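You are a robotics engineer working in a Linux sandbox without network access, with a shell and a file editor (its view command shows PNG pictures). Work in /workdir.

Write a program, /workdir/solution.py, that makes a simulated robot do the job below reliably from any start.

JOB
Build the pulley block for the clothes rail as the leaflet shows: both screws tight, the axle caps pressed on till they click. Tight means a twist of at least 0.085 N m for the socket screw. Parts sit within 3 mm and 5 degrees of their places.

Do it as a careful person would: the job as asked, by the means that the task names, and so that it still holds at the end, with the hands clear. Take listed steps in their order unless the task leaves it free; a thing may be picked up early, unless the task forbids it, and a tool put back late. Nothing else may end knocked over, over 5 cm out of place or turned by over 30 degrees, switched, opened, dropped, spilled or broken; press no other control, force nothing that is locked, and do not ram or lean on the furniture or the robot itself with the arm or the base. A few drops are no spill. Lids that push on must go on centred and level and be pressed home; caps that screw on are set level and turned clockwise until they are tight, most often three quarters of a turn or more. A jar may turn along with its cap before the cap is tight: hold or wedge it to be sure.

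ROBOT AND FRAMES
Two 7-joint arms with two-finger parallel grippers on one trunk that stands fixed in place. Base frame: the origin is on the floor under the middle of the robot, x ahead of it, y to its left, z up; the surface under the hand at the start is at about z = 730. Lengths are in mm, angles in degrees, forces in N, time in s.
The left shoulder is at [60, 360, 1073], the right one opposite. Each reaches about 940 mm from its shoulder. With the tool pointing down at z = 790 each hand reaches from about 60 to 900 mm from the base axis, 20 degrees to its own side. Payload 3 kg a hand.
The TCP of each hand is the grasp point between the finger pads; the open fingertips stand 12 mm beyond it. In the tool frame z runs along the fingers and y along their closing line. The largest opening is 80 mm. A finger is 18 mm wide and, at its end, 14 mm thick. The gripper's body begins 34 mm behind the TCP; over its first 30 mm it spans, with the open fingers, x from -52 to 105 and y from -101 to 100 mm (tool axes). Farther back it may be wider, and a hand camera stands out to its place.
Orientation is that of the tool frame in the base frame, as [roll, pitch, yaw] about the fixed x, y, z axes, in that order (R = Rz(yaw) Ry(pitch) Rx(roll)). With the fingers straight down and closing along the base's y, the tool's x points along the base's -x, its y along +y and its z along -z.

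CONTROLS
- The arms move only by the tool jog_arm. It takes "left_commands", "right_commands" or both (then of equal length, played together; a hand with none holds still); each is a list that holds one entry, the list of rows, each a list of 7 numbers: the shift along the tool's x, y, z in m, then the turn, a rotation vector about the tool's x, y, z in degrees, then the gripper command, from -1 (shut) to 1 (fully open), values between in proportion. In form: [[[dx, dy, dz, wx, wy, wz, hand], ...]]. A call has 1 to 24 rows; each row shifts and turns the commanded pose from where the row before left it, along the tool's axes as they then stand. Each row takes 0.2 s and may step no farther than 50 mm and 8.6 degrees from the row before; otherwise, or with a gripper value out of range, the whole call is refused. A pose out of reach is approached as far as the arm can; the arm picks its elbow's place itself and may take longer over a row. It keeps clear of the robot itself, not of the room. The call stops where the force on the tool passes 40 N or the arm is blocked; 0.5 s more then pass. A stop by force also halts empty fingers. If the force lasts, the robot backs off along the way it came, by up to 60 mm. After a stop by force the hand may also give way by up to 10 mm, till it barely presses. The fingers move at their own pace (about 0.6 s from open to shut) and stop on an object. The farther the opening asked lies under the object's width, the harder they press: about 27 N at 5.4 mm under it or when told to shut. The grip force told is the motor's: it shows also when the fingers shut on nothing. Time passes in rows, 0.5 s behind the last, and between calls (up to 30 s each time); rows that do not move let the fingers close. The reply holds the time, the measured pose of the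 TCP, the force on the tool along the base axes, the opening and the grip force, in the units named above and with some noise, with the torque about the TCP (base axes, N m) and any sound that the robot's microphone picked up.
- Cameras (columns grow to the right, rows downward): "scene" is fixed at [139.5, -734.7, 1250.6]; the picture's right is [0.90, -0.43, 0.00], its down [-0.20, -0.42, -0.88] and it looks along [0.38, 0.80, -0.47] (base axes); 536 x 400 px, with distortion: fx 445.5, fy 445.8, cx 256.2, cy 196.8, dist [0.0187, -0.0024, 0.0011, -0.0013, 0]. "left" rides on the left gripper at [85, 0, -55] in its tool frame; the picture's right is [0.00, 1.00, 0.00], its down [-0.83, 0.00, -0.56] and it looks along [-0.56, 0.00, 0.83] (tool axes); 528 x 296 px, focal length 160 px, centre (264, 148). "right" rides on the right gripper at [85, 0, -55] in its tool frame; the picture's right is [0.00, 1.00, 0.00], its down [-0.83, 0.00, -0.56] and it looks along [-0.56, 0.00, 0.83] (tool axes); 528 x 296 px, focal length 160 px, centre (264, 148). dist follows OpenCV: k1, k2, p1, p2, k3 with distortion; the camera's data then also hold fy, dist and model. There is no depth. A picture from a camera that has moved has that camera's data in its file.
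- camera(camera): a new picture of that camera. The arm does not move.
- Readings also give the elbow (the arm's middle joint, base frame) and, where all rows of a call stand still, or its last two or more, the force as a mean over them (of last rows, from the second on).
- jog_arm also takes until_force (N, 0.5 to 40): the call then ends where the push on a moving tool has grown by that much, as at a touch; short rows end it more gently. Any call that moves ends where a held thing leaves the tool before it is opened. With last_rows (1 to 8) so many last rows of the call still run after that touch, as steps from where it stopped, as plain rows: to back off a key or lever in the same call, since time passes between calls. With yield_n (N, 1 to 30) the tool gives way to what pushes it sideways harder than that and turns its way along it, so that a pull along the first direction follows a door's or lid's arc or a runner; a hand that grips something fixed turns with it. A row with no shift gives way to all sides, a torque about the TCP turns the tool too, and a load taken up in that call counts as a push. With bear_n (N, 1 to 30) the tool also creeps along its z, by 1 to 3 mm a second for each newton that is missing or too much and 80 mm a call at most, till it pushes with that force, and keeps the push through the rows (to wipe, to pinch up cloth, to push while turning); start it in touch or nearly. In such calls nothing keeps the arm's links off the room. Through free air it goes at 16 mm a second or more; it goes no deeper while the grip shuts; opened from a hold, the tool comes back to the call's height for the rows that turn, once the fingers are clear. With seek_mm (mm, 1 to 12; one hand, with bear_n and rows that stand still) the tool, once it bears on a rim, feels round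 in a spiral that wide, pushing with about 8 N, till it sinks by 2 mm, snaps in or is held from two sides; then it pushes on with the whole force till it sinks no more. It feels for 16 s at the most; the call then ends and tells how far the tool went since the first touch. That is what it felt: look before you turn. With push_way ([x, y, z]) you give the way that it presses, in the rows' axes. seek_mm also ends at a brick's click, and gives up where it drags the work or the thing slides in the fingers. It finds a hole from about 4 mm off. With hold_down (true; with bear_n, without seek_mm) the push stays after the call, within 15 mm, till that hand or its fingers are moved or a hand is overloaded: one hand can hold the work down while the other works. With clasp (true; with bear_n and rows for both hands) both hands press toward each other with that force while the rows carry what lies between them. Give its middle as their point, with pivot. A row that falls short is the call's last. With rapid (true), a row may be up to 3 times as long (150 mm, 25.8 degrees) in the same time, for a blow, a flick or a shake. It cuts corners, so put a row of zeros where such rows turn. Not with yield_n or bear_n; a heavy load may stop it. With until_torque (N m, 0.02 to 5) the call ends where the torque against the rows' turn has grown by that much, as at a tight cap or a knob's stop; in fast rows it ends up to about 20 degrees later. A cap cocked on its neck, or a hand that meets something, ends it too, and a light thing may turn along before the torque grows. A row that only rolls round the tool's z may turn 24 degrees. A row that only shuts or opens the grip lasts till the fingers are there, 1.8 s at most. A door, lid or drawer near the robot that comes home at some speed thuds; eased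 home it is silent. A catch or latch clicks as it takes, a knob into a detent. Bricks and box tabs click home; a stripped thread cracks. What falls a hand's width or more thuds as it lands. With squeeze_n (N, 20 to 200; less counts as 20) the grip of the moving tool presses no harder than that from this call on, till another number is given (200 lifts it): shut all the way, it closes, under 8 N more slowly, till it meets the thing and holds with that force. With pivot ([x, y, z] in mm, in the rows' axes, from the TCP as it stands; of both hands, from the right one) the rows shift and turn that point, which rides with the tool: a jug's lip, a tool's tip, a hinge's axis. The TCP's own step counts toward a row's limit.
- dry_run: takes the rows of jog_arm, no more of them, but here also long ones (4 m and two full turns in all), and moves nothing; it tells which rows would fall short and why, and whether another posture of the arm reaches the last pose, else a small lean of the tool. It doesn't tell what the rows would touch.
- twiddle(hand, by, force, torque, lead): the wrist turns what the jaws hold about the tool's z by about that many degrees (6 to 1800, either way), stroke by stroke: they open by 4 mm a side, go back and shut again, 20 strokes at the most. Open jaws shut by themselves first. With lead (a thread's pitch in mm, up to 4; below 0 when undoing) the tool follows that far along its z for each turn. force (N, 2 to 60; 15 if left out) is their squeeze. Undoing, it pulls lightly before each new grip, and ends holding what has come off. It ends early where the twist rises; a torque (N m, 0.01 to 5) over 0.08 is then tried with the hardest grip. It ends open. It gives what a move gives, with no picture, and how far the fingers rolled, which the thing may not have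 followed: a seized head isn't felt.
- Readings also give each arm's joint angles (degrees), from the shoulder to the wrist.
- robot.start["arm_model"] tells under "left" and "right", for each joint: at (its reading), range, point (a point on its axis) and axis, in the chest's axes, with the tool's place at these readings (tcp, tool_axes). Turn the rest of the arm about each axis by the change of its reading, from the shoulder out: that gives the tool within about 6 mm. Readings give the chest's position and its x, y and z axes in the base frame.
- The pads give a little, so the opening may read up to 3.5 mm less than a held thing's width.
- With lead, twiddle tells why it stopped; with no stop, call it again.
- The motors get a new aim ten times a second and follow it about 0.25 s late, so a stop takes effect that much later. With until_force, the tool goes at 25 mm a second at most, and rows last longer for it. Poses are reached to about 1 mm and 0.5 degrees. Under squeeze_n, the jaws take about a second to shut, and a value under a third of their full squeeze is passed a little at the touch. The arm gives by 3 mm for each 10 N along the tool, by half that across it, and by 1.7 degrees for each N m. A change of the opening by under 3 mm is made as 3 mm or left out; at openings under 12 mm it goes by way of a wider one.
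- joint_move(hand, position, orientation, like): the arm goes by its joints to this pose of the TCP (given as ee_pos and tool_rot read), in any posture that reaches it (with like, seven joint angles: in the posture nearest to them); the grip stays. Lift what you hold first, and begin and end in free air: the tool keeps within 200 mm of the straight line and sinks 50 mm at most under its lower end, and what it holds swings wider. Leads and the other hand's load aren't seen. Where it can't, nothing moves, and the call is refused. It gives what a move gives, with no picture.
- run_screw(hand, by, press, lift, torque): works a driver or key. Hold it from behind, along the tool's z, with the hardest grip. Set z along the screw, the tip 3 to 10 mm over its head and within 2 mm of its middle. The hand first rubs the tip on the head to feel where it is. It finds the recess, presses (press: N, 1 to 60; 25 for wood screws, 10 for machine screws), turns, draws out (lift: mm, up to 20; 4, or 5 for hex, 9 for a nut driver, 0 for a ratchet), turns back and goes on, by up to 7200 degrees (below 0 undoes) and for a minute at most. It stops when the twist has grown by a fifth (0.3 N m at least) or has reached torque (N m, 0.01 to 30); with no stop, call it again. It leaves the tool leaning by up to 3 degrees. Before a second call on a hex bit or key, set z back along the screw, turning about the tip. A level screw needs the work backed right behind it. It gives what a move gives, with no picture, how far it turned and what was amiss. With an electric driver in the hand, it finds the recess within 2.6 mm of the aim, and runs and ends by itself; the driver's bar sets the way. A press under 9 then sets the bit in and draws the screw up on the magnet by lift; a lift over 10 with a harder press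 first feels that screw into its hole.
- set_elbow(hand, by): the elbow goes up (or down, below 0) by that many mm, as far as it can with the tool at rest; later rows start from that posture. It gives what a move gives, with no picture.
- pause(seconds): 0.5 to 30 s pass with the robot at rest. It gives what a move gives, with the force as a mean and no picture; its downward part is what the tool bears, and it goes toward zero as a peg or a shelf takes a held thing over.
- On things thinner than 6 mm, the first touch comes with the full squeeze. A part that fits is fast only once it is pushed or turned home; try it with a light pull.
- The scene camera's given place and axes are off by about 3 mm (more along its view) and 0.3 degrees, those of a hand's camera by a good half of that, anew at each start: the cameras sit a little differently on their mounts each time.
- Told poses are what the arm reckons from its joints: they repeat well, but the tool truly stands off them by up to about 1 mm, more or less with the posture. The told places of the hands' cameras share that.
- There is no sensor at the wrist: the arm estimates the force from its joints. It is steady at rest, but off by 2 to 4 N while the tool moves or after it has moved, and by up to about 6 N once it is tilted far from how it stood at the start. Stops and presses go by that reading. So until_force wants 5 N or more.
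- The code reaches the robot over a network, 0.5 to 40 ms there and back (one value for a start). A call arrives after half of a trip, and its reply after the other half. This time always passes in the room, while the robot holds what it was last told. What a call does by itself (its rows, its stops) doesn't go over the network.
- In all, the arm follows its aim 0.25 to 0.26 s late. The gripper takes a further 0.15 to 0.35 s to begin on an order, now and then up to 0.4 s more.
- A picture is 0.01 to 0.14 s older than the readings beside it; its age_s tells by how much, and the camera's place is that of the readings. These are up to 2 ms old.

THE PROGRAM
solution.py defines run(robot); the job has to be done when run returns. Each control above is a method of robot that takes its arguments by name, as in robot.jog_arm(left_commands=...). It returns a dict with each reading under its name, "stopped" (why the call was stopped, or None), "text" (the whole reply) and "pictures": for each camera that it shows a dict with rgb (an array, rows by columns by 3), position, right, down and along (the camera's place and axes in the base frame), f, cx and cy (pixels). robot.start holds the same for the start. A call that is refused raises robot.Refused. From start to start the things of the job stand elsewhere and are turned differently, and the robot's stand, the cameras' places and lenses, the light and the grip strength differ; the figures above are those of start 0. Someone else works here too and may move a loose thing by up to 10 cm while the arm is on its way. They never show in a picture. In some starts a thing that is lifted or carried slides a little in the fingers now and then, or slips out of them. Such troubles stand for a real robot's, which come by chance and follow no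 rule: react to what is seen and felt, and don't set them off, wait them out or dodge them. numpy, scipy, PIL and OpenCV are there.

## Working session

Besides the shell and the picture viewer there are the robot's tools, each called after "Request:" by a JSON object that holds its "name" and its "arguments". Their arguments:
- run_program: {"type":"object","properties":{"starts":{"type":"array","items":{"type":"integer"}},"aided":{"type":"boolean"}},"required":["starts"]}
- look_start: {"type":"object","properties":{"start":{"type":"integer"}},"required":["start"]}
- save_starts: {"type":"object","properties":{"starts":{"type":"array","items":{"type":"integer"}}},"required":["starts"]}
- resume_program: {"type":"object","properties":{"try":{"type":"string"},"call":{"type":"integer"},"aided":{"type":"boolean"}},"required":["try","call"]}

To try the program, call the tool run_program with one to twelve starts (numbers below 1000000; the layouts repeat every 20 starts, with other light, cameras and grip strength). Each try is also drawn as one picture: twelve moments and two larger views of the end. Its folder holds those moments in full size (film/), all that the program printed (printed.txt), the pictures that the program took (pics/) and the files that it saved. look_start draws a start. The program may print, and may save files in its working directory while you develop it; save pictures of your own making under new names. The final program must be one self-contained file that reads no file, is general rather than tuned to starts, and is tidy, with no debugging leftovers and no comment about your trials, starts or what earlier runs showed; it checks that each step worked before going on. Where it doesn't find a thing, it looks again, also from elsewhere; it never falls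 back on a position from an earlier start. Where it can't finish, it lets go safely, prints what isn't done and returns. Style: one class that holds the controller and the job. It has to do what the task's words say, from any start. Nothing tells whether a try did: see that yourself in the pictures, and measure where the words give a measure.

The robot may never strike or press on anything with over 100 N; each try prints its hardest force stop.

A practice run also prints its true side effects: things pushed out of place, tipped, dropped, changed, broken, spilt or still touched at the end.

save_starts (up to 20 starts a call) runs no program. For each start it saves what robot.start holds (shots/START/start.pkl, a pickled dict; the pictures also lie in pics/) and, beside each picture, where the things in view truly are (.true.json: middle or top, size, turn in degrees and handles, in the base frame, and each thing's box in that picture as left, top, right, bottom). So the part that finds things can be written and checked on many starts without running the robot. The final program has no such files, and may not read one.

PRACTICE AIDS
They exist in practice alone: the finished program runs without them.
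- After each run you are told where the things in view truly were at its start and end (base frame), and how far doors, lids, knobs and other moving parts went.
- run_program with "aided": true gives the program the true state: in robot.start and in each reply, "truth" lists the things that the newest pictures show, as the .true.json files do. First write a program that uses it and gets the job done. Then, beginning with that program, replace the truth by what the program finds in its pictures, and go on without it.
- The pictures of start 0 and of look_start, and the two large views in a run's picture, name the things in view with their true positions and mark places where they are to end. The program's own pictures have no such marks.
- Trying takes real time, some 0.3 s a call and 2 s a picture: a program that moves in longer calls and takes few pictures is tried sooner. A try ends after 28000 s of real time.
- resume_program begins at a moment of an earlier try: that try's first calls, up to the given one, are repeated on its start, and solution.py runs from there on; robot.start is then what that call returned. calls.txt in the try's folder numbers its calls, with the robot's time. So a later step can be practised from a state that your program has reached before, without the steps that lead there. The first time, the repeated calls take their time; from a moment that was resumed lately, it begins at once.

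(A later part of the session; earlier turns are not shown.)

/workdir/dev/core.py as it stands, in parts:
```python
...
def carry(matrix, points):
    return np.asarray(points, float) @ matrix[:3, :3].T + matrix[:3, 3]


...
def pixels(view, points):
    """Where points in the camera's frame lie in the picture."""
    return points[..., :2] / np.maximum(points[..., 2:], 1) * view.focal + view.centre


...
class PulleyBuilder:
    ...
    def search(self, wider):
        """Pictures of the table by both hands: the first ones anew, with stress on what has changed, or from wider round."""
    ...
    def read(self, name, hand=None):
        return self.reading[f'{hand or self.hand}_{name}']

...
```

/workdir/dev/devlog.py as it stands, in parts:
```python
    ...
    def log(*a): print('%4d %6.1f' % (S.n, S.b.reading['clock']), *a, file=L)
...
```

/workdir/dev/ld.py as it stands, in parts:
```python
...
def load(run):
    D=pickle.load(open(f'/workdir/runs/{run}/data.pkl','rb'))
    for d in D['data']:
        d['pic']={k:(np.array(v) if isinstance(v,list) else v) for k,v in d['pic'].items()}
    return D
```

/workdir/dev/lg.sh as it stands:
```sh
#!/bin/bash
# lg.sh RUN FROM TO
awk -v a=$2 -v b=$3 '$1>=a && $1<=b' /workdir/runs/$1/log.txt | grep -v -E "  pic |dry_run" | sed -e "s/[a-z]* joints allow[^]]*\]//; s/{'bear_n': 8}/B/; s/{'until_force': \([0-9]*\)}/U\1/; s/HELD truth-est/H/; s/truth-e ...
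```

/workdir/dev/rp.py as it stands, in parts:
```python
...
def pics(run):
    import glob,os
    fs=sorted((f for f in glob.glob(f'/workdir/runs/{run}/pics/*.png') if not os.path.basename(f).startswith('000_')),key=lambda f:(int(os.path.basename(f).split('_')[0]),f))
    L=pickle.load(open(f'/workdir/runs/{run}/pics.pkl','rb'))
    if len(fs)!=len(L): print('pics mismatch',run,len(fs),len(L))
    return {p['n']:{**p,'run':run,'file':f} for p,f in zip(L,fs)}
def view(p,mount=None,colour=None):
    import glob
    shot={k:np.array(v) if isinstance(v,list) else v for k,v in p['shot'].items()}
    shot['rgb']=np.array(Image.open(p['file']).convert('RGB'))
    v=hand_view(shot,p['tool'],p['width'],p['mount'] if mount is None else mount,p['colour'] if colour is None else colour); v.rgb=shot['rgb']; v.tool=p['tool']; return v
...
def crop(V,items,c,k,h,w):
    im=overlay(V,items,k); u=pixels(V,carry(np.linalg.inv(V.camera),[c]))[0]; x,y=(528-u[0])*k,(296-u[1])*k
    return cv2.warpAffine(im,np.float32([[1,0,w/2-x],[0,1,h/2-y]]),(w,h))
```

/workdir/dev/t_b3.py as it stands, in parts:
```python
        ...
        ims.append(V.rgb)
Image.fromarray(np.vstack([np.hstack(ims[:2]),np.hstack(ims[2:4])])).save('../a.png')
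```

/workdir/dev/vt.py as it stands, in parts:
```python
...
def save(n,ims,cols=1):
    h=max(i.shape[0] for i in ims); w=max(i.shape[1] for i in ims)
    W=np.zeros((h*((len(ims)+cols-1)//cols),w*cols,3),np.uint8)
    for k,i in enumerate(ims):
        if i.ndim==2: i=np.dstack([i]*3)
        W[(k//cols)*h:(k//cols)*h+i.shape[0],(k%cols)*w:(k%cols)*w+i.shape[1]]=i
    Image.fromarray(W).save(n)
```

```bash
cd /workdir; grep -E "^ *(358|374|378|379|380|381|406|432) " runs/030_start218/log.txt | cut -c1-330; grep -h -A16 "RUN_IN right (0, 71" runs/029_start211/log.txt | grep "until_force': 6" | cut -c1-300; cd dev; cat > /tmp/q.py <<'E'
import pickle
P=pickle.load(open('../runs/030_start218/pics.pkl','rb'))
print(P[-1]['n'],[(t['name'],t['centre'],t['tilt']) for t in P[-1]['truth']])
E
python3 /tmp/q.py; ls ../runs/030_start218 ../runs/030_start218/film
```

```text
 358  603.8   jog r 6 {'until_force': 6} [574.8 120.4 804. ] [207.5   0.   -0. ] F [-0.9, 0.8, -0.3] Mz 0.02 w 0.0  stopped in row 6 (right hand): the force on the tool changed by as much as was asked; the commanded pose now l
 358  603.8 SNAG RuntimeError('the head is not down yet')
 358  603.8 RUN_IN right (0, 71, 772.5)
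 374  668.5   jog r 6 {'until_force': 6} [575.  121.  803.8] [207.5  -0.    0. ] F [-0.7, -0.6, -0.7] Mz 0.02 w 0.0  stopped in row 5 (right hand): the force on the tool changed by as much as was asked; the commanded pose now l
 374  668.5 SNAG RuntimeError('the head is not down yet')
 374  668.5 RUN_IN right (0, 71, 772.5)
 378  677.6   jog r 22  [575.1 121.  798. ] [208.5   0.3   0.2] F [-0.1, 0.1, -1.5] Mz -0.12 w 19.7  
 379  683.3   jog r 22  [575.2 121.  798. ] [208.8   0.2   0.2] F [1.6, 0.6, 1.0] Mz -0.12 w 19.6  
 380  688.8   jog r 22  [574.1 120.  798.1] [208.8   0.1   0.2] F [0.9, 0.3, -0.1] Mz -0.07 w 19.5  
 381  692.9   jog r 22  [574.8 120.2 797.7] [-22.5  -0.   -0. ] F [2.0, 1.2, 0.0] Mz -0.13 w 19.7  stops so far: 1, the hardest at 40 N | stopped in row 14 (right hand): the force on the tool passed its limit 
 381  692.9 SNAG RuntimeError('the hand was stopped in a stroke')
 381  692.9 RUN_IN right (0, 71, 772.5)
 406  794.8   jog r 6 {'until_force': 6} [574.8 120.6 804.1] [207.8  -0.2   0. ] F [0.9, -0.3, -0.2] Mz 0.1 w 0.0  stops so far: 2, the hardest at 40 N | stopped in row 6 (right hand): the force on the tool changed by as much
 406  794.8 SNAG RuntimeError('the head is not down yet')
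 406  794.8 RUN_IN right (0, 71, 772.5)
 432  896.0   jog r 6 {'until_force': 6} [574.7 120.8 803.9] [207.7  -0.2  -0. ] F [-0.1, -0.8, 0.2] Mz 0.07 w 0.0  stops so far: 3, the hardest at 40 N | stopped in row 5 (right hand): the force on the tool changed by as much
 432  896.0 SNAG RuntimeError('the head is not down yet')
 432  896.0 RUN_IN right (0, 71, 772.5)
 305  515.4   jog r 6 {'until_force': 6} [574.6  69.  800.9] [204.5  -0.1   0.1] F [3.0, 0.5, 0.0] Mz 0.08 w 0.0  stopped in row 6 (right hand): the force on the tool changed by as much as was asked; the commanded pose now l
343 [('upper cheek', [574.0, 52.0, 778.0], 0), ('axle', [574.0, 25.0, 769.0], 1), ('flanged bush', [574.0, 75.0, 763.0], 0), ('large sheave', [574.0, 75.0, 763.0], 0), ('axle', [575.0, 75.0, 769.0], 0), ('flanged bush', [574.0, 25.0, 763.0], 0), ('small sheave', [574.0, 25.0, 763.0], 0), ('hanging eye', [575.0, 136.0, 761.0], 0), ('spacer', [575.0, -15.0, 761.0], 0), ('axle cap', [407.0, -19.0, 748.0], 0), ('socket screw', [574.0, -15.0, 772.0], 0), ('axle cap', [495.0, -148.0, 748.0], 0), ('socket screw', [575.0, 121.0, 772.0], 0), ('lower cheek', [575.0, 52.0, 748.0], 0), ('pulley board', [545.0, 50.0, 760.0], 0), ('hex screwdriver', [640.0, -205.0, 815.0], 0)]
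../runs/030_start218:
calls.txt
crops0.jpg
crops1.jpg
film
film.png
log.txt
pics
pics.pkl
printed.txt
solution.py

../runs/030_start218/film:
00_0s.png
01_36s.png
02_84s.png
03_125s.png
04_176s.png
05_253s.png
06_318s.png
07_441s.png
08_619s.png
09_815s.png
10_905s.png
11_1032s.png
```

View /workdir/runs/030_start218/film.png

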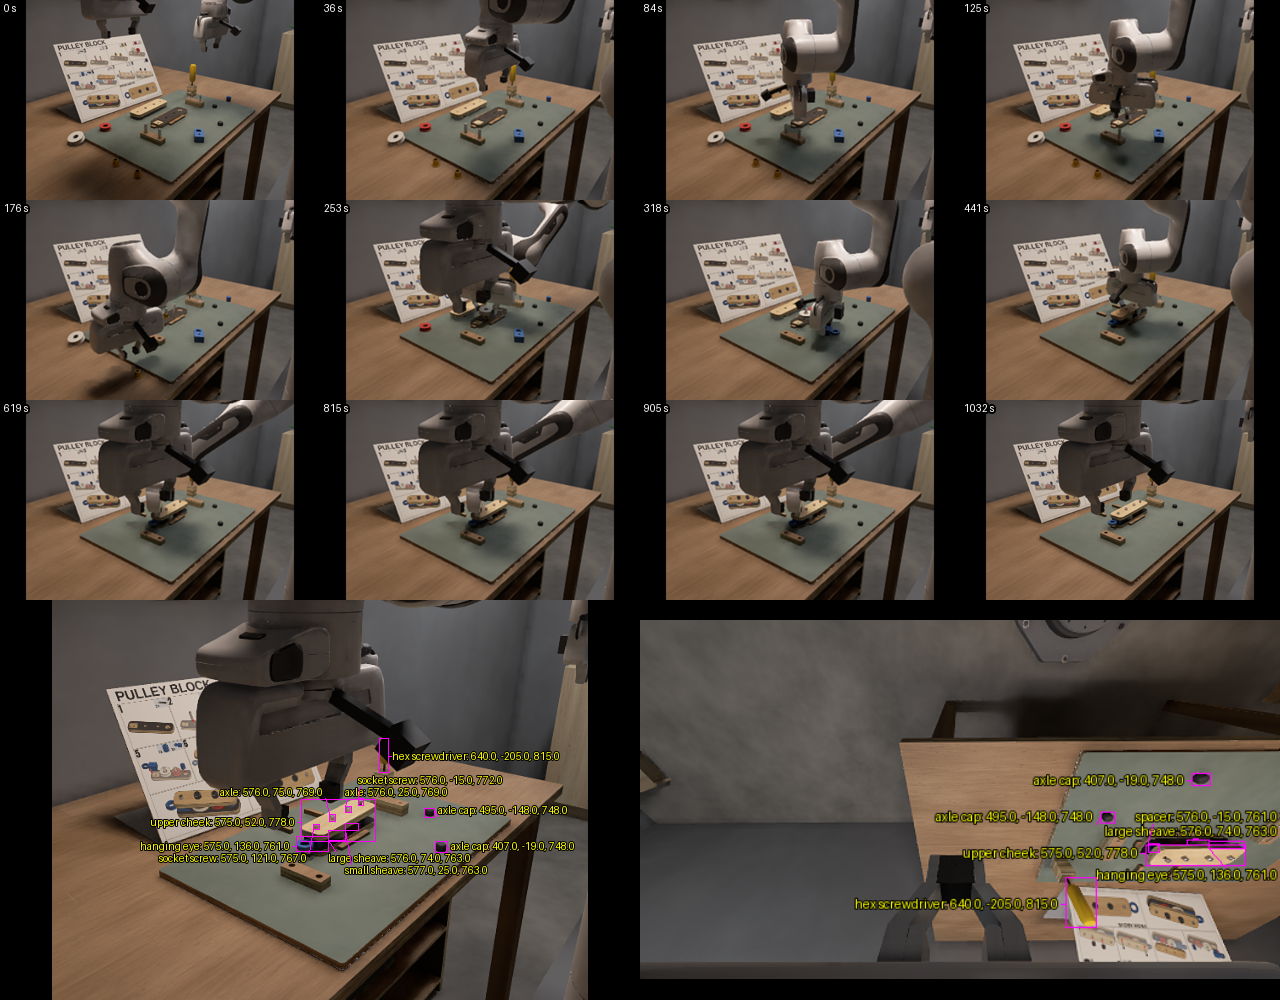

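```bash
cd /workdir/dev; cat > t_z.py <<'E'
import glob,re,numpy as np
rows=[]
for f in sorted(glob.glob('../runs/0[23]*/log.txt')):
    if int(f.split('/')[2][:3])<26: continue
    L=open(f).read().split('\n'); z=lambda l:float(re.search(r'\[(.*?)\]',l)[1].split()[2])
    probe={}
    for i,l in enumerate(L):
        if 'RUN_IN' in l:
            p=[k for k in L[i:i+18] if "'until_force': 6" in k]
            if p: probe[l.split('(')[1]]=z(p[0])-802
        if 'TIGHTEN' in l:
            seg=[]
            for k in L[i+1:]:
                if 'TIGHTEN' in k or ' FIT ' in k: break
                seg.append(k)
            b=[j for j,k in enumerate(seg) if 'bear_n' in k and 'seek' not in k]
            if not b: continue
            t=[k for k in seg[:b[0]] if "'until_force': 6" in k][-2:]
            zs=[z(seg[j]) for j in b]; ok=not any('SNAG' in k for k in seg[b[0]:])
            rows.append((f.split('/')[2][-3:],probe.get(l.split('(')[1],np.nan),z(t[0]),z(t[1])-z(t[0])-6,zs[0]-z(t[0])-6,zs[-1]-z(t[0])-6,ok,len(zs)))
A=np.array([r[1:] for r in rows],float); np.set_printoptions(precision=1,suppress=True)
ok=A[:,5]==1; print(len(A),ok.sum())
for n,c in ('head-cheek',2),('first',3),('last',4): print(n,np.percentile(A[ok,c],[0,5,25,50,75,95,100]))
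print('cheek z',np.percentile(A[ok,1],[0,5,25,50,75,95,100]))
for r in rows:
    if not r[6]: print(r[0],np.array(r[1:6]),r[7])
E
python3 t_z.py
```

```text
101 83
head-cheek [-3.7 -3.7 -1.2 -0.9 -0.1  0.1  0.6]
first [-4.1 -3.9 -3.6 -1.3 -0.2  0.1  0.3]
last [-4.3 -4.1 -3.9 -3.7 -3.6 -3.5 -3.3]
cheek z [896.  896.1 896.6 897.1 897.3 897.9 902.7]
179 [  0.1 897.4   0.1   0.1   0. ] 9
194 [  0.4 897.6  -0.1  -0.2   0. ] 9
197 [  0.1 896.6  -0.1  -0.3  -5.3] 11
213 [  0.2 896.8  -0.2  -0.2  -0.1] 9
216 [ -0.1 909.1  -4.4  -5.   -5.4] 2
216 [ -0.1 909.3  -4.7  -5.5  -5.5] 1
216 [ -0.1 907.2  -2.6  -3.3  -3.3] 1
217 [ -0.2 897.   -0.1  -0.2  -0.4] 9
217 [ -0.2 896.8  -4.3  -6.2  -6.2] 1
217 [ -0.2 897.5  -0.3  -0.2  -6.1] 2
217 [ -0.2 897.2  -3.8  -6.6  -6.6] 1
217 [ -0.2 897.3  -4.3  -6.9  -6.9] 1
217 [ -0.1 897.2  -4.2  -6.2  -6.2] 1
217 [ -0.1 896.8  -4.   -6.2  -6.2] 1
224 [  0.2 897.1   0.   -0.1  -0.1] 9
227 [  0.9 897.7  -0.1  -0.3  -0.4] 9
227 [  0.9 897.6  -5.6  -6.4  -6.4] 1
227 [  0.9 897.4  -0.1  -0.1  -0.2] 9
```

```bash
cd /workdir; n=$(grep -m1 "DROP hex" runs/030_start217/log.txt | awk '{print $1}'); dev/lg.sh 030_start217 $n 900 150 | grep -E "TAKE|ways|tip|SNAG|INSERT|SET_DOWN|U6|TIGHTEN|r 2 .* w 2[4-8]... *$" | sed 's/F \[[^]]*\] //' | head -75
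```

```text
 409 713.0 SNAG RuntimeError('DRILL the hex screwdriver slipped')
 409 713.0 TIGHTEN right (0, 71, 772.5)
 413 717.6 TAKE right hex screwdriver 
 413 717.6 ways 0 []
 413 717.6 TAKE right hex screwdriver 
 413 717.6 ways 0 []
 421 736.1 TAKE right hex screwdriver 
 421 736.1 ways 0 []
 421 736.1 TAKE right hex screwdriver 
 427 746.5 r 2 [537.5 -171.6 760.8] [82.9 -0.1 -0.3] w 25.2 
 427 746.5 ways 18 ('cost 3', ([82.8, 0. , 0. ]), ([-7.3, -0. , 0. ]), 'lean 90')
 427 746.5 SET_DOWN right 
 430 754.7 r 11 U6 [355.9 -131.5 761. ] [-7.6 -0.2 -0.1] w 25.2 H [2.3 -0.4 -1.2] tilt 90 yaw 83 STOP
 436 761.9 TAKE right hex screwdriver 
 436 761.9 ways 0 []
 436 761.9 TAKE right hex screwdriver 
 442 774.1 r 2 [376.4 -134.3 760.2] [173.3 -0.1 -0.1] w 25.2 
 442 774.1 ways 18 ('cost 3', ([173.1, -0. , 0. ]), ([-7.3, 0. , 0. ]), 'lean 90')
 442 774.1 SET_DOWN right 
 446 786.1 r 14 U6 [336.4 -129.2 760.9] [-7.6 -0.4 -0. ] w 25.2 H [-0.1 -0.4 -0.3] tilt 90 yaw -99 
 452 793.2 TAKE right hex screwdriver 
 457 804.5 r 2 [338.6 -129.3 764.1] [-8.5 -20. 0.2] w 25.2 
 457 804.5 ways 98 ('cost 52', ([-8.6, -20. , 0. ]), ([75., 70., 0.]), 'lean 0')
 457 804.5 INSERT right 
 464 816.0 r 24 U6 [542.6 -297.3 904.7] [74.4 70.2 -0.4] w 25.2 H [0.5 -1.5 0.9] tilt 0 yaw 52 STOP
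 467 819.3 r 24 U6 [542. -298.7 904.6] [75.5 69.8 0.2] w 25.2 H [0.1 -1.4 1.1] tilt 0 yaw 53 STOP
 470 822.5 r 24 U6 [543. -297.4 904.6] [74.4 70.2 -0.4] w 25.2 H [0.1 -1.4 1. ] tilt 0 yaw 52 STOP
 473 829.3 r 24 U6 [542.2 -296.4 884.5] [75.4 69.7 0.2] w 25.2 H [-0.1 -1.8 1.2] tilt 0 yaw 53 
 474 834.7 r 24 U6 [542.7 -296.1 861.7] [75.4 69.7 0.2] w 25.2 H [0.4 -1.1 1. ] tilt 0 yaw 53 
 480 843.4 TAKE right hex screwdriver 
 486 851.9 r 2 [540.2 -305.1 859.2] [67.6 0.2 0.1] w 26.3 
 486 851.9 ways 760 ('cost 3', ([67.5, -0. , 0. ]), ([67.5, -0. , 0. ]), 'lean 0')
 489 861.5 r 20 U6 [489.8 19.7 897. ] [157.5 0.3 -0. ] w 25.9 H [0.5 -0.4 0.2] tilt 2 yaw 140 
 492 863.6 tip hex screwdriver [-3.8 1.4] 0.39 slack 0.6 lean 2.1 T [2.2 -0. -0.2] tilt 2 yaw 140
 494 867.6 r 14 U6 [475.7 19.5 902.9] [156.9 2. -1.1] w 25.9 H [2.5 -0.5 0.3] tilt 1 yaw 139 STOP
 504 882.4 SNAG RuntimeError('the driver missed the socket')
 504 882.4 TIGHTEN right (0, 71, 772.5)
 507 892.3 r 20 U6 [489.4 19.5 896.8] [157.3 2.1 -0.8] w 25.5 H [1.8 -0.3 0.4] tilt 1 yaw 137 STOP
 510 894.4 tip hex screwdriver [-6.2 -1.4] 0.29 slack 0.6 lean 3.6 T [3.6 -1.5 -0. ] tilt 1 yaw 137
 512 898.7 r 14 U6 [475.3 20.2 898.5] [157. 5.8 0.1] w 25.5 H [3.5 -1.6 0.6] tilt 3 yaw 136 
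 514 901.2 SNAG RuntimeError('the driver missed the socket')
 514 901.2 TIGHTEN right (0, 71, 772.5)
 514 901.2 INSERT right 
 517 905.9 tip hex screwdriver [7.6 -0.8] 0.50 slack inf lean 0.4 T [-1. -3.9 0.2] tilt 3 yaw 47
 533 922.4 tip hex screwdriver [8.4 -0.2] 0.54 slack 1.4 lean 4.5 T [0.4 -0.9 0.6] tilt 3 yaw 47
 545 945.3 TAKE right hex screwdriver 
 551 953.4 r 2 [540.5 -306.6 859.8] [67.4 0.2 0.2] w 25.5 
 551 953.4 ways 760 ('cost 5', ([67.5, -0. , 0. ]), ([82.5, -0. , 0. ]), 'lean 0')
 554 963.0 r 20 U6 [489.5 18.5 897.5] [157.7 0.2 0.1] w 25.5 H [1. -0.6 0.3] tilt 2 yaw 136 
 557 965.1 tip hex screwdriver [-6. 2.] 0.26 slack 0.6 lean 3.4 T [2.9 -0.7 -0.3] tilt 2 yaw 135
 559 968.8 r 13 U6 [476.3 19.6 903.2] [156.6 3.2 -1.3] w 25.5 H [3. -1. 0.6] tilt 1 yaw 135 STOP
 562 972.8 SNAG RuntimeError('the driver missed the socket')
 562 972.8 TIGHTEN right (0, 71, 772.5)
 565 979.9 r 20 U6 [489.3 20.1 897.2] [157.1 3.4 -1.1] w 25.5 H [2.9 -1.3 0.6] tilt 1 yaw 135 
 568 982.0 tip hex screwdriver [-9. -1.2] 0.19 slack 0.6 lean 5.0 T [5.9 -2.3 0.4] tilt 1 yaw 136
 570 986.4 r 14 U6 [476.2 19.6 899.4] [157.1 8.3 -0.5] w 25.5 H [6.5 -2.6 1.4] tilt 6 yaw 135 
 572 988.9 SNAG RuntimeError('the driver missed the socket')
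 572 988.9 TIGHTEN right (0, 71, 772.5)
 575 995.5 r 20 U6 [489.2 19.9 896.6] [157. 8.6 -0.1] w 25.5 H [6.4 -2.5 1.2] tilt 6 yaw 135 
 578 997.6 tip hex screwdriver [8. -4.] 0.25 slack 0.6 lean 4.9 T [2.4 -3.2 0.5] tilt 6 yaw 135
 580 1001.7 r 13 U6 [475.9 19.5 898.2] [156.7 4.1 1.7] w 25.5 H [3.2 -3.4 0.6] tilt 3 yaw 135 
 581 1002.6 SNAG RuntimeError('the driver missed the socket')
 581 1002.6 TIGHTEN right (0, 71, 772.5)
 584 1009.4 r 20 U6 [489.5 19.1 897.3] [157.6 4.2 1.7] w 25.5 H [2.5 -2.9 0.5] tilt 3 yaw 136 STOP
 587 1011.5 tip hex screwdriver [-9. -1.4] 0.26 slack 0.6 lean 5.1 T [5.5 -4.2 -0.2] tilt 3 yaw 135
 589 1015.7 r 14 U6 [476.2 19.2 899. ] [157. 8.5 2.4] w 25.5 H [5.8 -5. 0.8] tilt 7 yaw 135 
 591 1018.2 SNAG RuntimeError('the driver missed the socket')
 591 1018.2 TIGHTEN right (0, 71, 772.5)
 591 1018.2 INSERT right 
 594 1022.9 tip hex screwdriver [1. 3.8] 0.32 slack inf lean 1.7 T [-3.2 -6.7 0.4] tilt 7 yaw 46
 598 1028.9 r 24 U6 [541. -304.2 902.8] [67.3 9. 0.4] w 25.5 H [-2.8 -6.4 1. ] tilt 7 yaw 45 STOP
 601 1032.0 r 24 U6 [540.2 -306.7 902.7] [67.7 8.7 0. ] w 25.5 H [-2.4 -6. 1.1] tilt 7 yaw 45 STOP
 604 1035.3 r 24 U6 [541.3 -305.1 902.6] [67.3 8.9 0.8] w 25.5 H [-2.8 -6.7 1.2] tilt 7 yaw 45 STOP
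 607 1038.5 r 24 U6 [540.3 -305.1 902.9] [67.8 8.6 0.4] w 25.5 H [-3.2 -6.8 0.9] tilt 7 yaw 46 STOP
 610 1040.4 tip hex screwdriver [7.4 0.2] 0.47 slack 1.4 lean 4.1 T [-1.9 -4. 0.3] tilt 7 yaw 45
```

```bash
cd /workdir/dev; cat > t_tipstat.py <<'E'
import glob,re,numpy as np,collections
D=collections.defaultdict(list)
for f in sorted(glob.glob('../runs/0[23]*/log.txt')):
    if int(f.split('/')[2][:3])<25: continue
    L=open(f).read().split('\n')
    for i,l in enumerate(L):
        m=re.search(r'^ *(\d+).* tip (socket screw|hex screwdriver) \[(.*?)\] (\S+) slack (\S+) lean \S+ truth-est \[(.*?)\]',l)
        if not m: continue
        p=[k for k in L[i-4:i] if 'HELD' in k]
        if not p: continue
        h=np.array(re.search(r'HELD truth-est \[(.*?)\]',p[-1])[1].split(),float); t=np.array(m[6].split(),float); s=np.array(m[3].split(),float)
        if np.abs(h-t).max()>.05: D[m[2]].append((float(m[4]),np.hypot(*h[:2]),np.hypot(*t[:2]),*s,f.split('/')[2][-3:],m[1]))
        else: D[m[2]+' unchanged'].append((float(m[4]),np.hypot(*h[:2]),0,*s,'',''))
for k,v in D.items():
    print(k,len(v),np.percentile([x[0] for x in v],[0,5,25,50,75,100]))
    if 'unch' in k: continue
    for x in sorted(v): print('   %.2f %.1f>%.1f [%.1f %.1f] %s/%s'%x,end=';')
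    print()
E
python3 t_tipstat.py | sed 's/   / /g'
```

```text
socket screw 24 [0.27 0.3015 0.4725 0.57 0.64 0.68  ]
 0.27 1.1>0.4 [-1.2 -2.2] 163/347; 0.30 0.5>0.9 [-0.2 1.2] 160/529; 0.31 0.3>0.6 [-0.2 1.2] 227/394; 0.40 0.9>0.8 [-1.0 1.0] 160/345; 0.42 0.3>0.6 [-0.4 0.8] 160/590; 0.42 0.4>0.2 [2.8 -0.8] 214/288; 0.49 1.5>0.9 [0.0 0.0] 224/490; 0.51 2.0>1.9 [0.2 0.8] 203/461; 0.53 0.0>0.6 [1.2 1.2] 159/280; 0.53 0.6>0.1 [0.8 -1.0] 196/307; 0.53 2.0>1.8 [0.4 -1.0] 209/383; 0.55 0.7>0.7 [0.8 -1.0] 176/275; 0.59 1.5>1.4 [0.2 0.8] 172/281; 0.60 1.5>1.5 [0.6 -1.4] 165/300; 0.61 1.2>1.3 [3.8 -0.8] 156/282; 0.62 0.7>0.4 [0.6 -0.8] 158/340; 0.63 0.3>1.1 [0.0 -0.4] 160/487; 0.64 0.6>0.4 [-1.4 -1.0] 163/368; 0.64 0.8>0.6 [0.4 -0.8] 196/337; 0.66 0.3>0.5 [0.8 -1.0] 210/252; 0.67 0.6>0.8 [0.4 0.8] 160/609; 0.67 1.7>1.8 [0.4 1.0] 219/431; 0.67 1.7>1.7 [3.4 0.8] 160/672; 0.68 2.0>1.8 [0.8 -0.8] 170/280;
socket screw unchanged 94 [0.32  0.42  0.51  0.545 0.6 0.68 ]
hex screwdriver unchanged 93 [0.2 0.466 0.51  0.55  0.6 0.69 ]
hex screwdriver 110 [0.16 0.26 0.49 0.53 0.57 0.68]
 0.16 2.6>1.7 [4.2 3.0] 227/817; 0.18 1.8>3.1 [-3.6 -0.6] 227/806; 0.19 3.2>6.3 [-9.0 -1.2] 217/568; 0.25 0.3>0.9 [0.0 3.2] 159/369; 0.25 6.4>4.0 [8.0 -4.0] 217/578; 0.26 0.8>3.0 [-6.0 2.0] 217/557; 0.26 3.7>6.9 [-9.0 -1.4] 217/587; 0.29 1.7>3.9 [-6.2 -1.4] 217/510; 0.32 7.6>7.4 [1.0 3.8] 217/594; 0.34 0.2>0.1 [-1.2 -0.8] 217/767; 0.39 0.8>2.2 [-3.8 1.4] 217/492; 0.40 0.3>0.4 [-0.4 -1.6] 223/875; 0.40 0.6>0.8 [-3.6 0.0] 227/787; 0.41 0.5>0.3 [1.2 0.8] 200/366; 0.42 1.4>0.7 [-2.0 -0.4] 227/873; 0.43 2.9>2.9 [-0.4 -1.4] 222/369; 0.45 1.3>1.1 [0.6 2.0] 161/435; 0.46 0.2>0.3 [1.2 0.8] 213/387; 0.46 0.4>0.1 [-0.2 -1.0] 207/377; 0.46 0.8>0.1 [0.0 -1.8] 159/405; 0.47 0.3>0.5 [-0.4 0.8] 223/900; 0.47 7.2>4.4 [7.4 0.2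] 217/610; 0.48 0.1>1.3 [3.0 -0.4] 227/848; 0.48 0.8>0.8 [-0.2 1.2] 179/400; 0.48 1.8>1.2 [-1.6 0.6] 224/588; 0.49 0.5>0.4 [-1.2 -1.0] 161/394; 0.49 1.1>1.1 [-1.0 1.2] 192/448; 0.49 1.4>1.5 [0.6 0.8] 169/394; 0.49 3.2>4.1 [-2.6 0.4] 217/704; 0.50 0.5>0.6 [0.0 1.8] 178/438; 0.50 0.7>0.4 [0.8 1.0] 207/357; 0.50 1.6>1.6 [0.2 -0.8] 174/356; 0.50 2.9>2.9 [-0.6 1.6] 222/392; 0.50 4.1>4.0 [7.6 -0.8] 217/517; 0.51 0.5>0.6 [0.0 -0.8] 176/384; 0.51 0.9>1.1 [1.8 -0.8] 172/337; 0.51 1.3>1.3 [0.4 -1.0] 205/396; 0.51 1.6>1.6 [0.2 -1.0] 179/450; 0.51 1.6>1.8 [-1.0 1.2] 177/351; 0.51 1.6>1.0 [-0.8 0.2] 156/424; 0.51 4.1>0.8 [9.4 0.2] 217/736; 0.52 1.1>1.1 [0.2 -1.6] 219/513; 0.52 1.3>0.6 [3.4 -2.0] 227/833; 0.52 1.3>1.6 [-0.8 1.8] 174/327; 0.52 1.5>1.2 [-0.2 -1.0] 216/435; 0.52 1.5>1.5 [0.2 -1.4] 215/350; 0.52 2.2>3.6 [-3.6 0.6] 217/694; 0.52 2.5>2.5 [0.4 0.8] 170/365; 0.53 0.4>1.3 [1.2 -0.2] 224/634; 0.53 0.7>0.7 [1.6 0.2] 156/415; 0.53 0.8>1.1 [0.6 1.2] 194/529; 0.53 1.1>1.1 [-0.4 2.2] 219/488; 0.53 1.4>1.4 [1.0 1.6] 201/353; 0.53 1.5>1.7 [1.0 -1.2] 201/331; 0.53 2.0>2.2 [1.2 -0.8] 209/469; 0.53 4.2>0.6 [9.8 -0.2] 217/641; 0.54 1.3>1.6 [1.6 1.4] 206/390; 0.54 1.4>1.0 [0.0 -1.6] 203/641; 0.54 1.5>1.4 [0.0 -1.0] 204/397; 0.54 1.9>2.1 [1.2 1.6] 225/428; 0.54 3.8>1.0 [8.4 -0.2] 217/533; 0.55 0.2>0.4 [0.4 -1.0] 206/360; 0.55 0.3>0.5 [0.6 2.0] 203/612; 0.55 0.4>0.3 [1.4 1.0] 202/422; 0.55 0.4>0.4 [-1.4 0.6] 194/505; 0.55 0.5>0.9 [0.6 1.4] 176/360; 0.55 0.9>1.3 [0.4 1.2] 171/489; 0.55 1.0>0.5 [1.4 -2.0] 158/380; 0.55 1.1>0.6 [-1.6 -1.4] 213/345; 0.55 1.2>1.3 [2.2 -1.2] 173/340; 0.55 1.4>1.1 [0.6 -1.6] 192/623; 0.55 2.4>2.5 [0.0 -0.8] 225/455; 0.55 2.6>2.7 [-0.4 -0.8] 170/353; 0.56 0.6>0.7 [0.6 1.0] 168/363; 0.56 0.9>0.9 [1.0 2.6] 220/400; 0.56 1.0>1.2 [0.4 1.2] 204/420; 0.56 1.5>1.7 [-0.6 1.2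] 205/370; 0.56 1.5>1.7 [-2.0 2.6] 192/610; 0.56 1.7>1.1 [1.4 -1.2] 196/518; 0.56 3.2>3.2 [-1.0 -1.0] 195/434; 0.57 0.6>0.3 [-1.8 -0.8] 194/488; 0.57 0.9>0.7 [2.0 0.6] 197/423; 0.57 1.1>0.5 [-1.6 0.6] 213/363; 0.57 1.7>1.8 [-2.2 1.0] 224/601; 0.57 2.6>2.6 [1.0 1.2] 209/491; 0.58 0.4>0.5 [-0.4 0.8] 212/382; 0.58 0.6>0.4 [1.0 2.0] 158/403; 0.58 0.6>0.9 [-0.6 1.8] 196/538; 0.58 1.3>1.4 [0.2 2.0] 215/329; 0.58 1.6>1.7 [-0.6 0.8] 211/338; 0.59 0.2>0.5 [1.8 -1.0] 210/356; 0.59 0.6>0.9 [1.2 -2.0] 220/377; 0.59 0.7>1.1 [-0.4 1.2] 194/519; 0.59 1.2>1.2 [1.8 1.0] 173/363; 0.59 3.0>3.0 [1.0 -1.6] 216/668; 0.60 0.1>0.5 [0.0 1.4] 213/376; 0.60 0.4>0.2 [-0.4 1.4] 208/354; 0.60 0.6>0.8 [1.0 -1.2] 202/438; 0.61 0.8>0.7 [-0.8 -1.0] 178/427; 0.62 0.9>0.6 [1.8 -0.8] 165/373; 0.62 1.2>1.1 [-0.8 -0.8] 203/631; 0.62 1.3>0.3 [-3.4 -0.6] 197/459; 0.62 1.4>1.4 [-7.4 -0.2] 216/527; 0.62 2.1>1.3 [0.8 0.0] 204/411; 0.63 2.0>1.1 [-2.2 0.2] 224/620; 0.64 0.7>0.7 [1.6 -0.8] 175/351; 0.64 2.0>2.0 [-1.0 0.8] 179/418; 0.65 1.1>0.6 [-1.2 -0.2] 179/435; 0.67 1.9>2.1 [-1.6 1.2] 195/421; 0.68 0.4>1.8 [-5.8 1.6] 216/650;
```

```bash
cd /workdir/dev; cat > /tmp/q.py <<'E'
from rp import *
ims=[]
for run,ns in ('030_start217',(492,557,767,694)),('030_start227',(787,806,817,873)),('029_start213',(345,363)),('030_start222',(369,392)):
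    P=pics(run)
    for n in ns:
        p=P[n]; v=view(p); H=p['tool']@p['held'][1]; c=carry(H,(0,0,-92))
        im=crop(v,[],c,6,260,260); u=pixels(v,carry(np.linalg.inv(v.camera),[c,carry(H,(0,0,-96.3))])); d=(u[0]-u[1])*6+130
        cv2.circle(im,(int(d[0]),int(d[1])),3,(255,0,255),-1); cv2.putText(im,'%s/%d'%(run[-3:],n),(3,14),0,.5,(0,255,255)); ims.append(im)
Image.fromarray(np.vstack([np.hstack(ims[i:i+4]) for i in range(0,12,4)])).save('../a.png')
E
PYTHONPATH=.:$PYTHONPATH python3 /tmp/q.py
```

```text
(no output)
```

View /workdir/a.png

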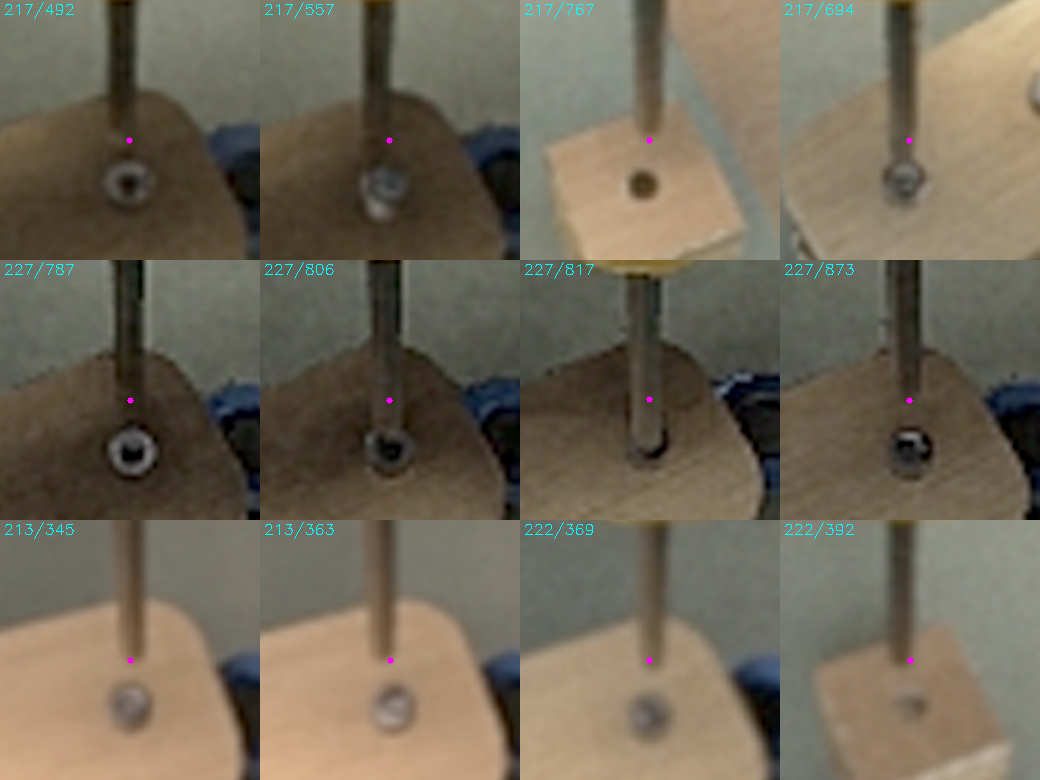

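```bash
cd /workdir; n=$(grep -m1 "DROP hex" runs/030_start216/log.txt | awk '{print $1}'); dev/lg.sh 030_start216 $((n-2)) 620 160 | grep -E "DROP|ways [1-9]|tip|SNAG|INSERT|SET_DOWN|SWEEP|U6|U10| B |TIGHTEN|recognise 2 .*share 0.[4-9]|r 2 .* w 2[4-8]... *$" | sed 's/F \[[^]]*\] //' | head -70
```

```text
 441 745.2 r 5 B [476.3 20.5 898.8] [109.4 -0. 0.3] w 25.6 H [-0.3 0.3 0.2] tilt 0 yaw -47 
 442 746.1 TIGHTEN right (0, -65, 772.5)
 443 746.9 DROP hex screwdriver 7 8
 445 750.1 SNAG RuntimeError('DRILL the hex screwdriver slipped')
 445 750.1 TIGHTEN right (0, -65, 772.5)
 449 754.4 recognise 2 hex screwdriver [563.1 -139.8 755.3] moved lean 90 share 0.51 merit 4.7 [(90, 4.7), (105, 1.0), (117, 0.8)] T [0.9 0.8 0.7] tilt 90 yaw 1
 453 766.9 recognise 2 hex screwdriver [563.6 -139.9 755.8] moved lean 90 share 0.55 merit 7.1 [(103, 4.6), (90, 4.3), (108, 3.9)] T [0.4 0.9 0.2] tilt 90 yaw 1
 458 776.9 r 2 [609.8 -154. 760.5] [-17.2 0.1 0.1] w 26.8 
 458 776.9 ways 18 ('cost 3', ([-17.2, 0. , -0. ]), ([6.4, -0. , -0. ]), 'lean 90')
 458 776.9 SET_DOWN right 
 461 784.0 r 11 U6 [374. 11.3 762.5] [6.5 -0.1 0.3] w 27.0 H [0.3 1.2 -1.7] tilt 87 yaw 7 STOP
 467 790.9 recognise 2 hex screwdriver [325.9 0.2 755.4] moved lean 90 share 0.55 merit 6.9 [(90, 5.1), (90, 4.8), (108, 2.0)] T [0.1 0.8 -0.4] tilt 90 yaw 97
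 473 803.7 r 2 [372.8 6.2 760.1] [6.8 0.2 0. ] w 25.5 
 473 803.7 ways 18 ('cost 3', ([6.8, 0. , 0. ]), ([6.4, -0. , 0. ]), 'lean 90')
 473 803.7 SET_DOWN right 
 474 804.7 SNAG RuntimeError('the hex screwdriver slipped from the fingers')
 474 804.7 TIGHTEN right (0, -65, 772.5)
 479 809.8 recognise 2 hex screwdriver [324.7 0.5 755.2] moved lean 90 share 0.53 merit 6.6 [(74, 5.4), (78, 5.1), (90, 4.7)] T [0.3 0.5 -0.2] tilt 90 yaw 98
 485 822.6 r 2 [371.6 6.8 760.1] [8.5 -0.2 -0.1] w 25.5 
 485 822.6 ways 18 ('cost 3', ([8.6, 0. , 0. ]), ([186.4, -0. , 0. ]), 'lean 90')
 485 822.6 SET_DOWN right 
 489 832.5 r 4 U6 [335.8 7.3 791.1] [186.2 0.1 -0.1] w 25.5 H [-3.8 -0.5 -0.5] tilt 90 yaw -84 
 495 839.3 recognise 2 hex screwdriver [387.5 12.8 755.6] moved lean 90 share 0.58 merit 7.1 [(90, 4.7), (105, 4.2), (90, 3.8)] T [0.5 0.2 0.4] tilt 91 yaw -82
 500 850.8 r 2 [360.7 10. 764.7] [5.4 -20. 0.2] w 25.3 
 500 850.8 ways 91 ('cost 53', ([5.6, -20. , 0. ]), ([104.9, 70. , 0. ]), 'lean 0')
 500 850.8 INSERT right 
 521 887.7 r 2 [539.6 -305.2 858.8] [22.6 0.2 0.2] w 26.6 
 521 887.7 ways 760 ('cost 3', ([22.4, -0. , 0. ]), ([37.4, -0. , 0. ]), 'lean 0')
 524 896.4 r 20 U6 [488.1 -115.9 909.1] [145.3 0.2 0.3] w 26.6 H [-1.2 1.3 -0.3] tilt 0 yaw 70 STOP
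 527 898.4 tip hex screwdriver [-7.4 -0.2] 0.62 slack 0.6 lean 3.9 T [1.3 -0.4 12.4] tilt 0 yaw 71
 529 902.6 r 14 U6 [474.8 -114.9 910.7] [147. 4.1 -0.1] w 26.6 H [0.9 -0.5 12.5] tilt 4 yaw 72 
 530 904.1 r 5 B [475.4 -114. 910.1] [135.2 4.3 -0.3] w 26.6 H [0.2 -0.1 12.1] tilt 4 yaw 60 
 531 905.7 r 5 B [476.2 -113.2 909.7] [123.1 4.3 -0.6] w 26.6 H [0.4 -0.8 12.5] tilt 4 yaw 48 
 532 906.6 SNAG RuntimeError('the driver missed the socket')
 532 906.6 TIGHTEN right (0, -65, 772.5)
 532 906.6 INSERT right 
 536 912.8 tip hex screwdriver [1.6 0.2] 0.49 slack inf lean 0.0 T [-1.9 0.4 12. ] tilt 4 yaw -52
 576 957.0 SNAG RuntimeError('the hex screwdriver does not go into its seat')
 576 957.0 TIGHTEN right (0, -65, 772.5)
 576 957.0 SET_DOWN right 
 579 964.7 r 11 U6 [376.4 11. 820.8] [6.1 55. -0.6] w 26.4 H [8.8 1.4 9.6] tilt 56 yaw -74 
 585 972.5 recognise 2 hex screwdriver [323.1 7.6 755.1] moved lean 90 share 0.41 merit 2.6 [(107, 0.2), (108, 0.2), (90, -0.6)] T [-0.1 -14.6 -0.1] tilt 90 yaw
 585 972.5 recognise 2 hex screwdriver [322.9 -6.5 755.2] moved lean 90 share 0.60 merit 7.6 [(90, 7.6), (90, 3.8), (90, 3.8)] T [0.1 -0.5 -0.2] tilt 90 yaw -10
 589 983.3 recognise 2 hex screwdriver [322.9 -6.6 755.4] moved lean 90 share 0.57 merit 7.4 [(82, 6.9), (102, 6.0), (90, 4.2)] T [0.1 -0.4 -0.4] tilt 90 yaw -1
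 595 996.2 r 2 [351.2 -15.7 760.9] [164.3 -0.2 0.1] w 25.5 
 595 996.2 ways 18 ('cost 4', ([164., -0., 0.]), ([6.4, -0. , -0. ]), 'lean 90')
 595 996.2 SET_DOWN right 
 597 1000.4 SNAG RuntimeError('the hex screwdriver slipped from the fingers')
 597 1000.4 TIGHTEN right (0, -65, 772.5)
 602 1006.4 recognise 2 hex screwdriver [344.5 20.4 755.3] moved lean 90 share 0.57 merit 7.6 [(90, 4.8), (90, 4.0), (90, 4.0)] T [0.5 0.6 -0.3] tilt 90 yaw -16
 607 1017.6 r 2 [351.2 -5.6 763.9] [103.3 -19.9 0.3] w 25.5 
 607 1017.6 ways 26 ('cost 53', ([103.5, -20. , 0. ]), ([89.9, 70. , 0. ]), 'lean 0')
 607 1017.6 INSERT right 
```

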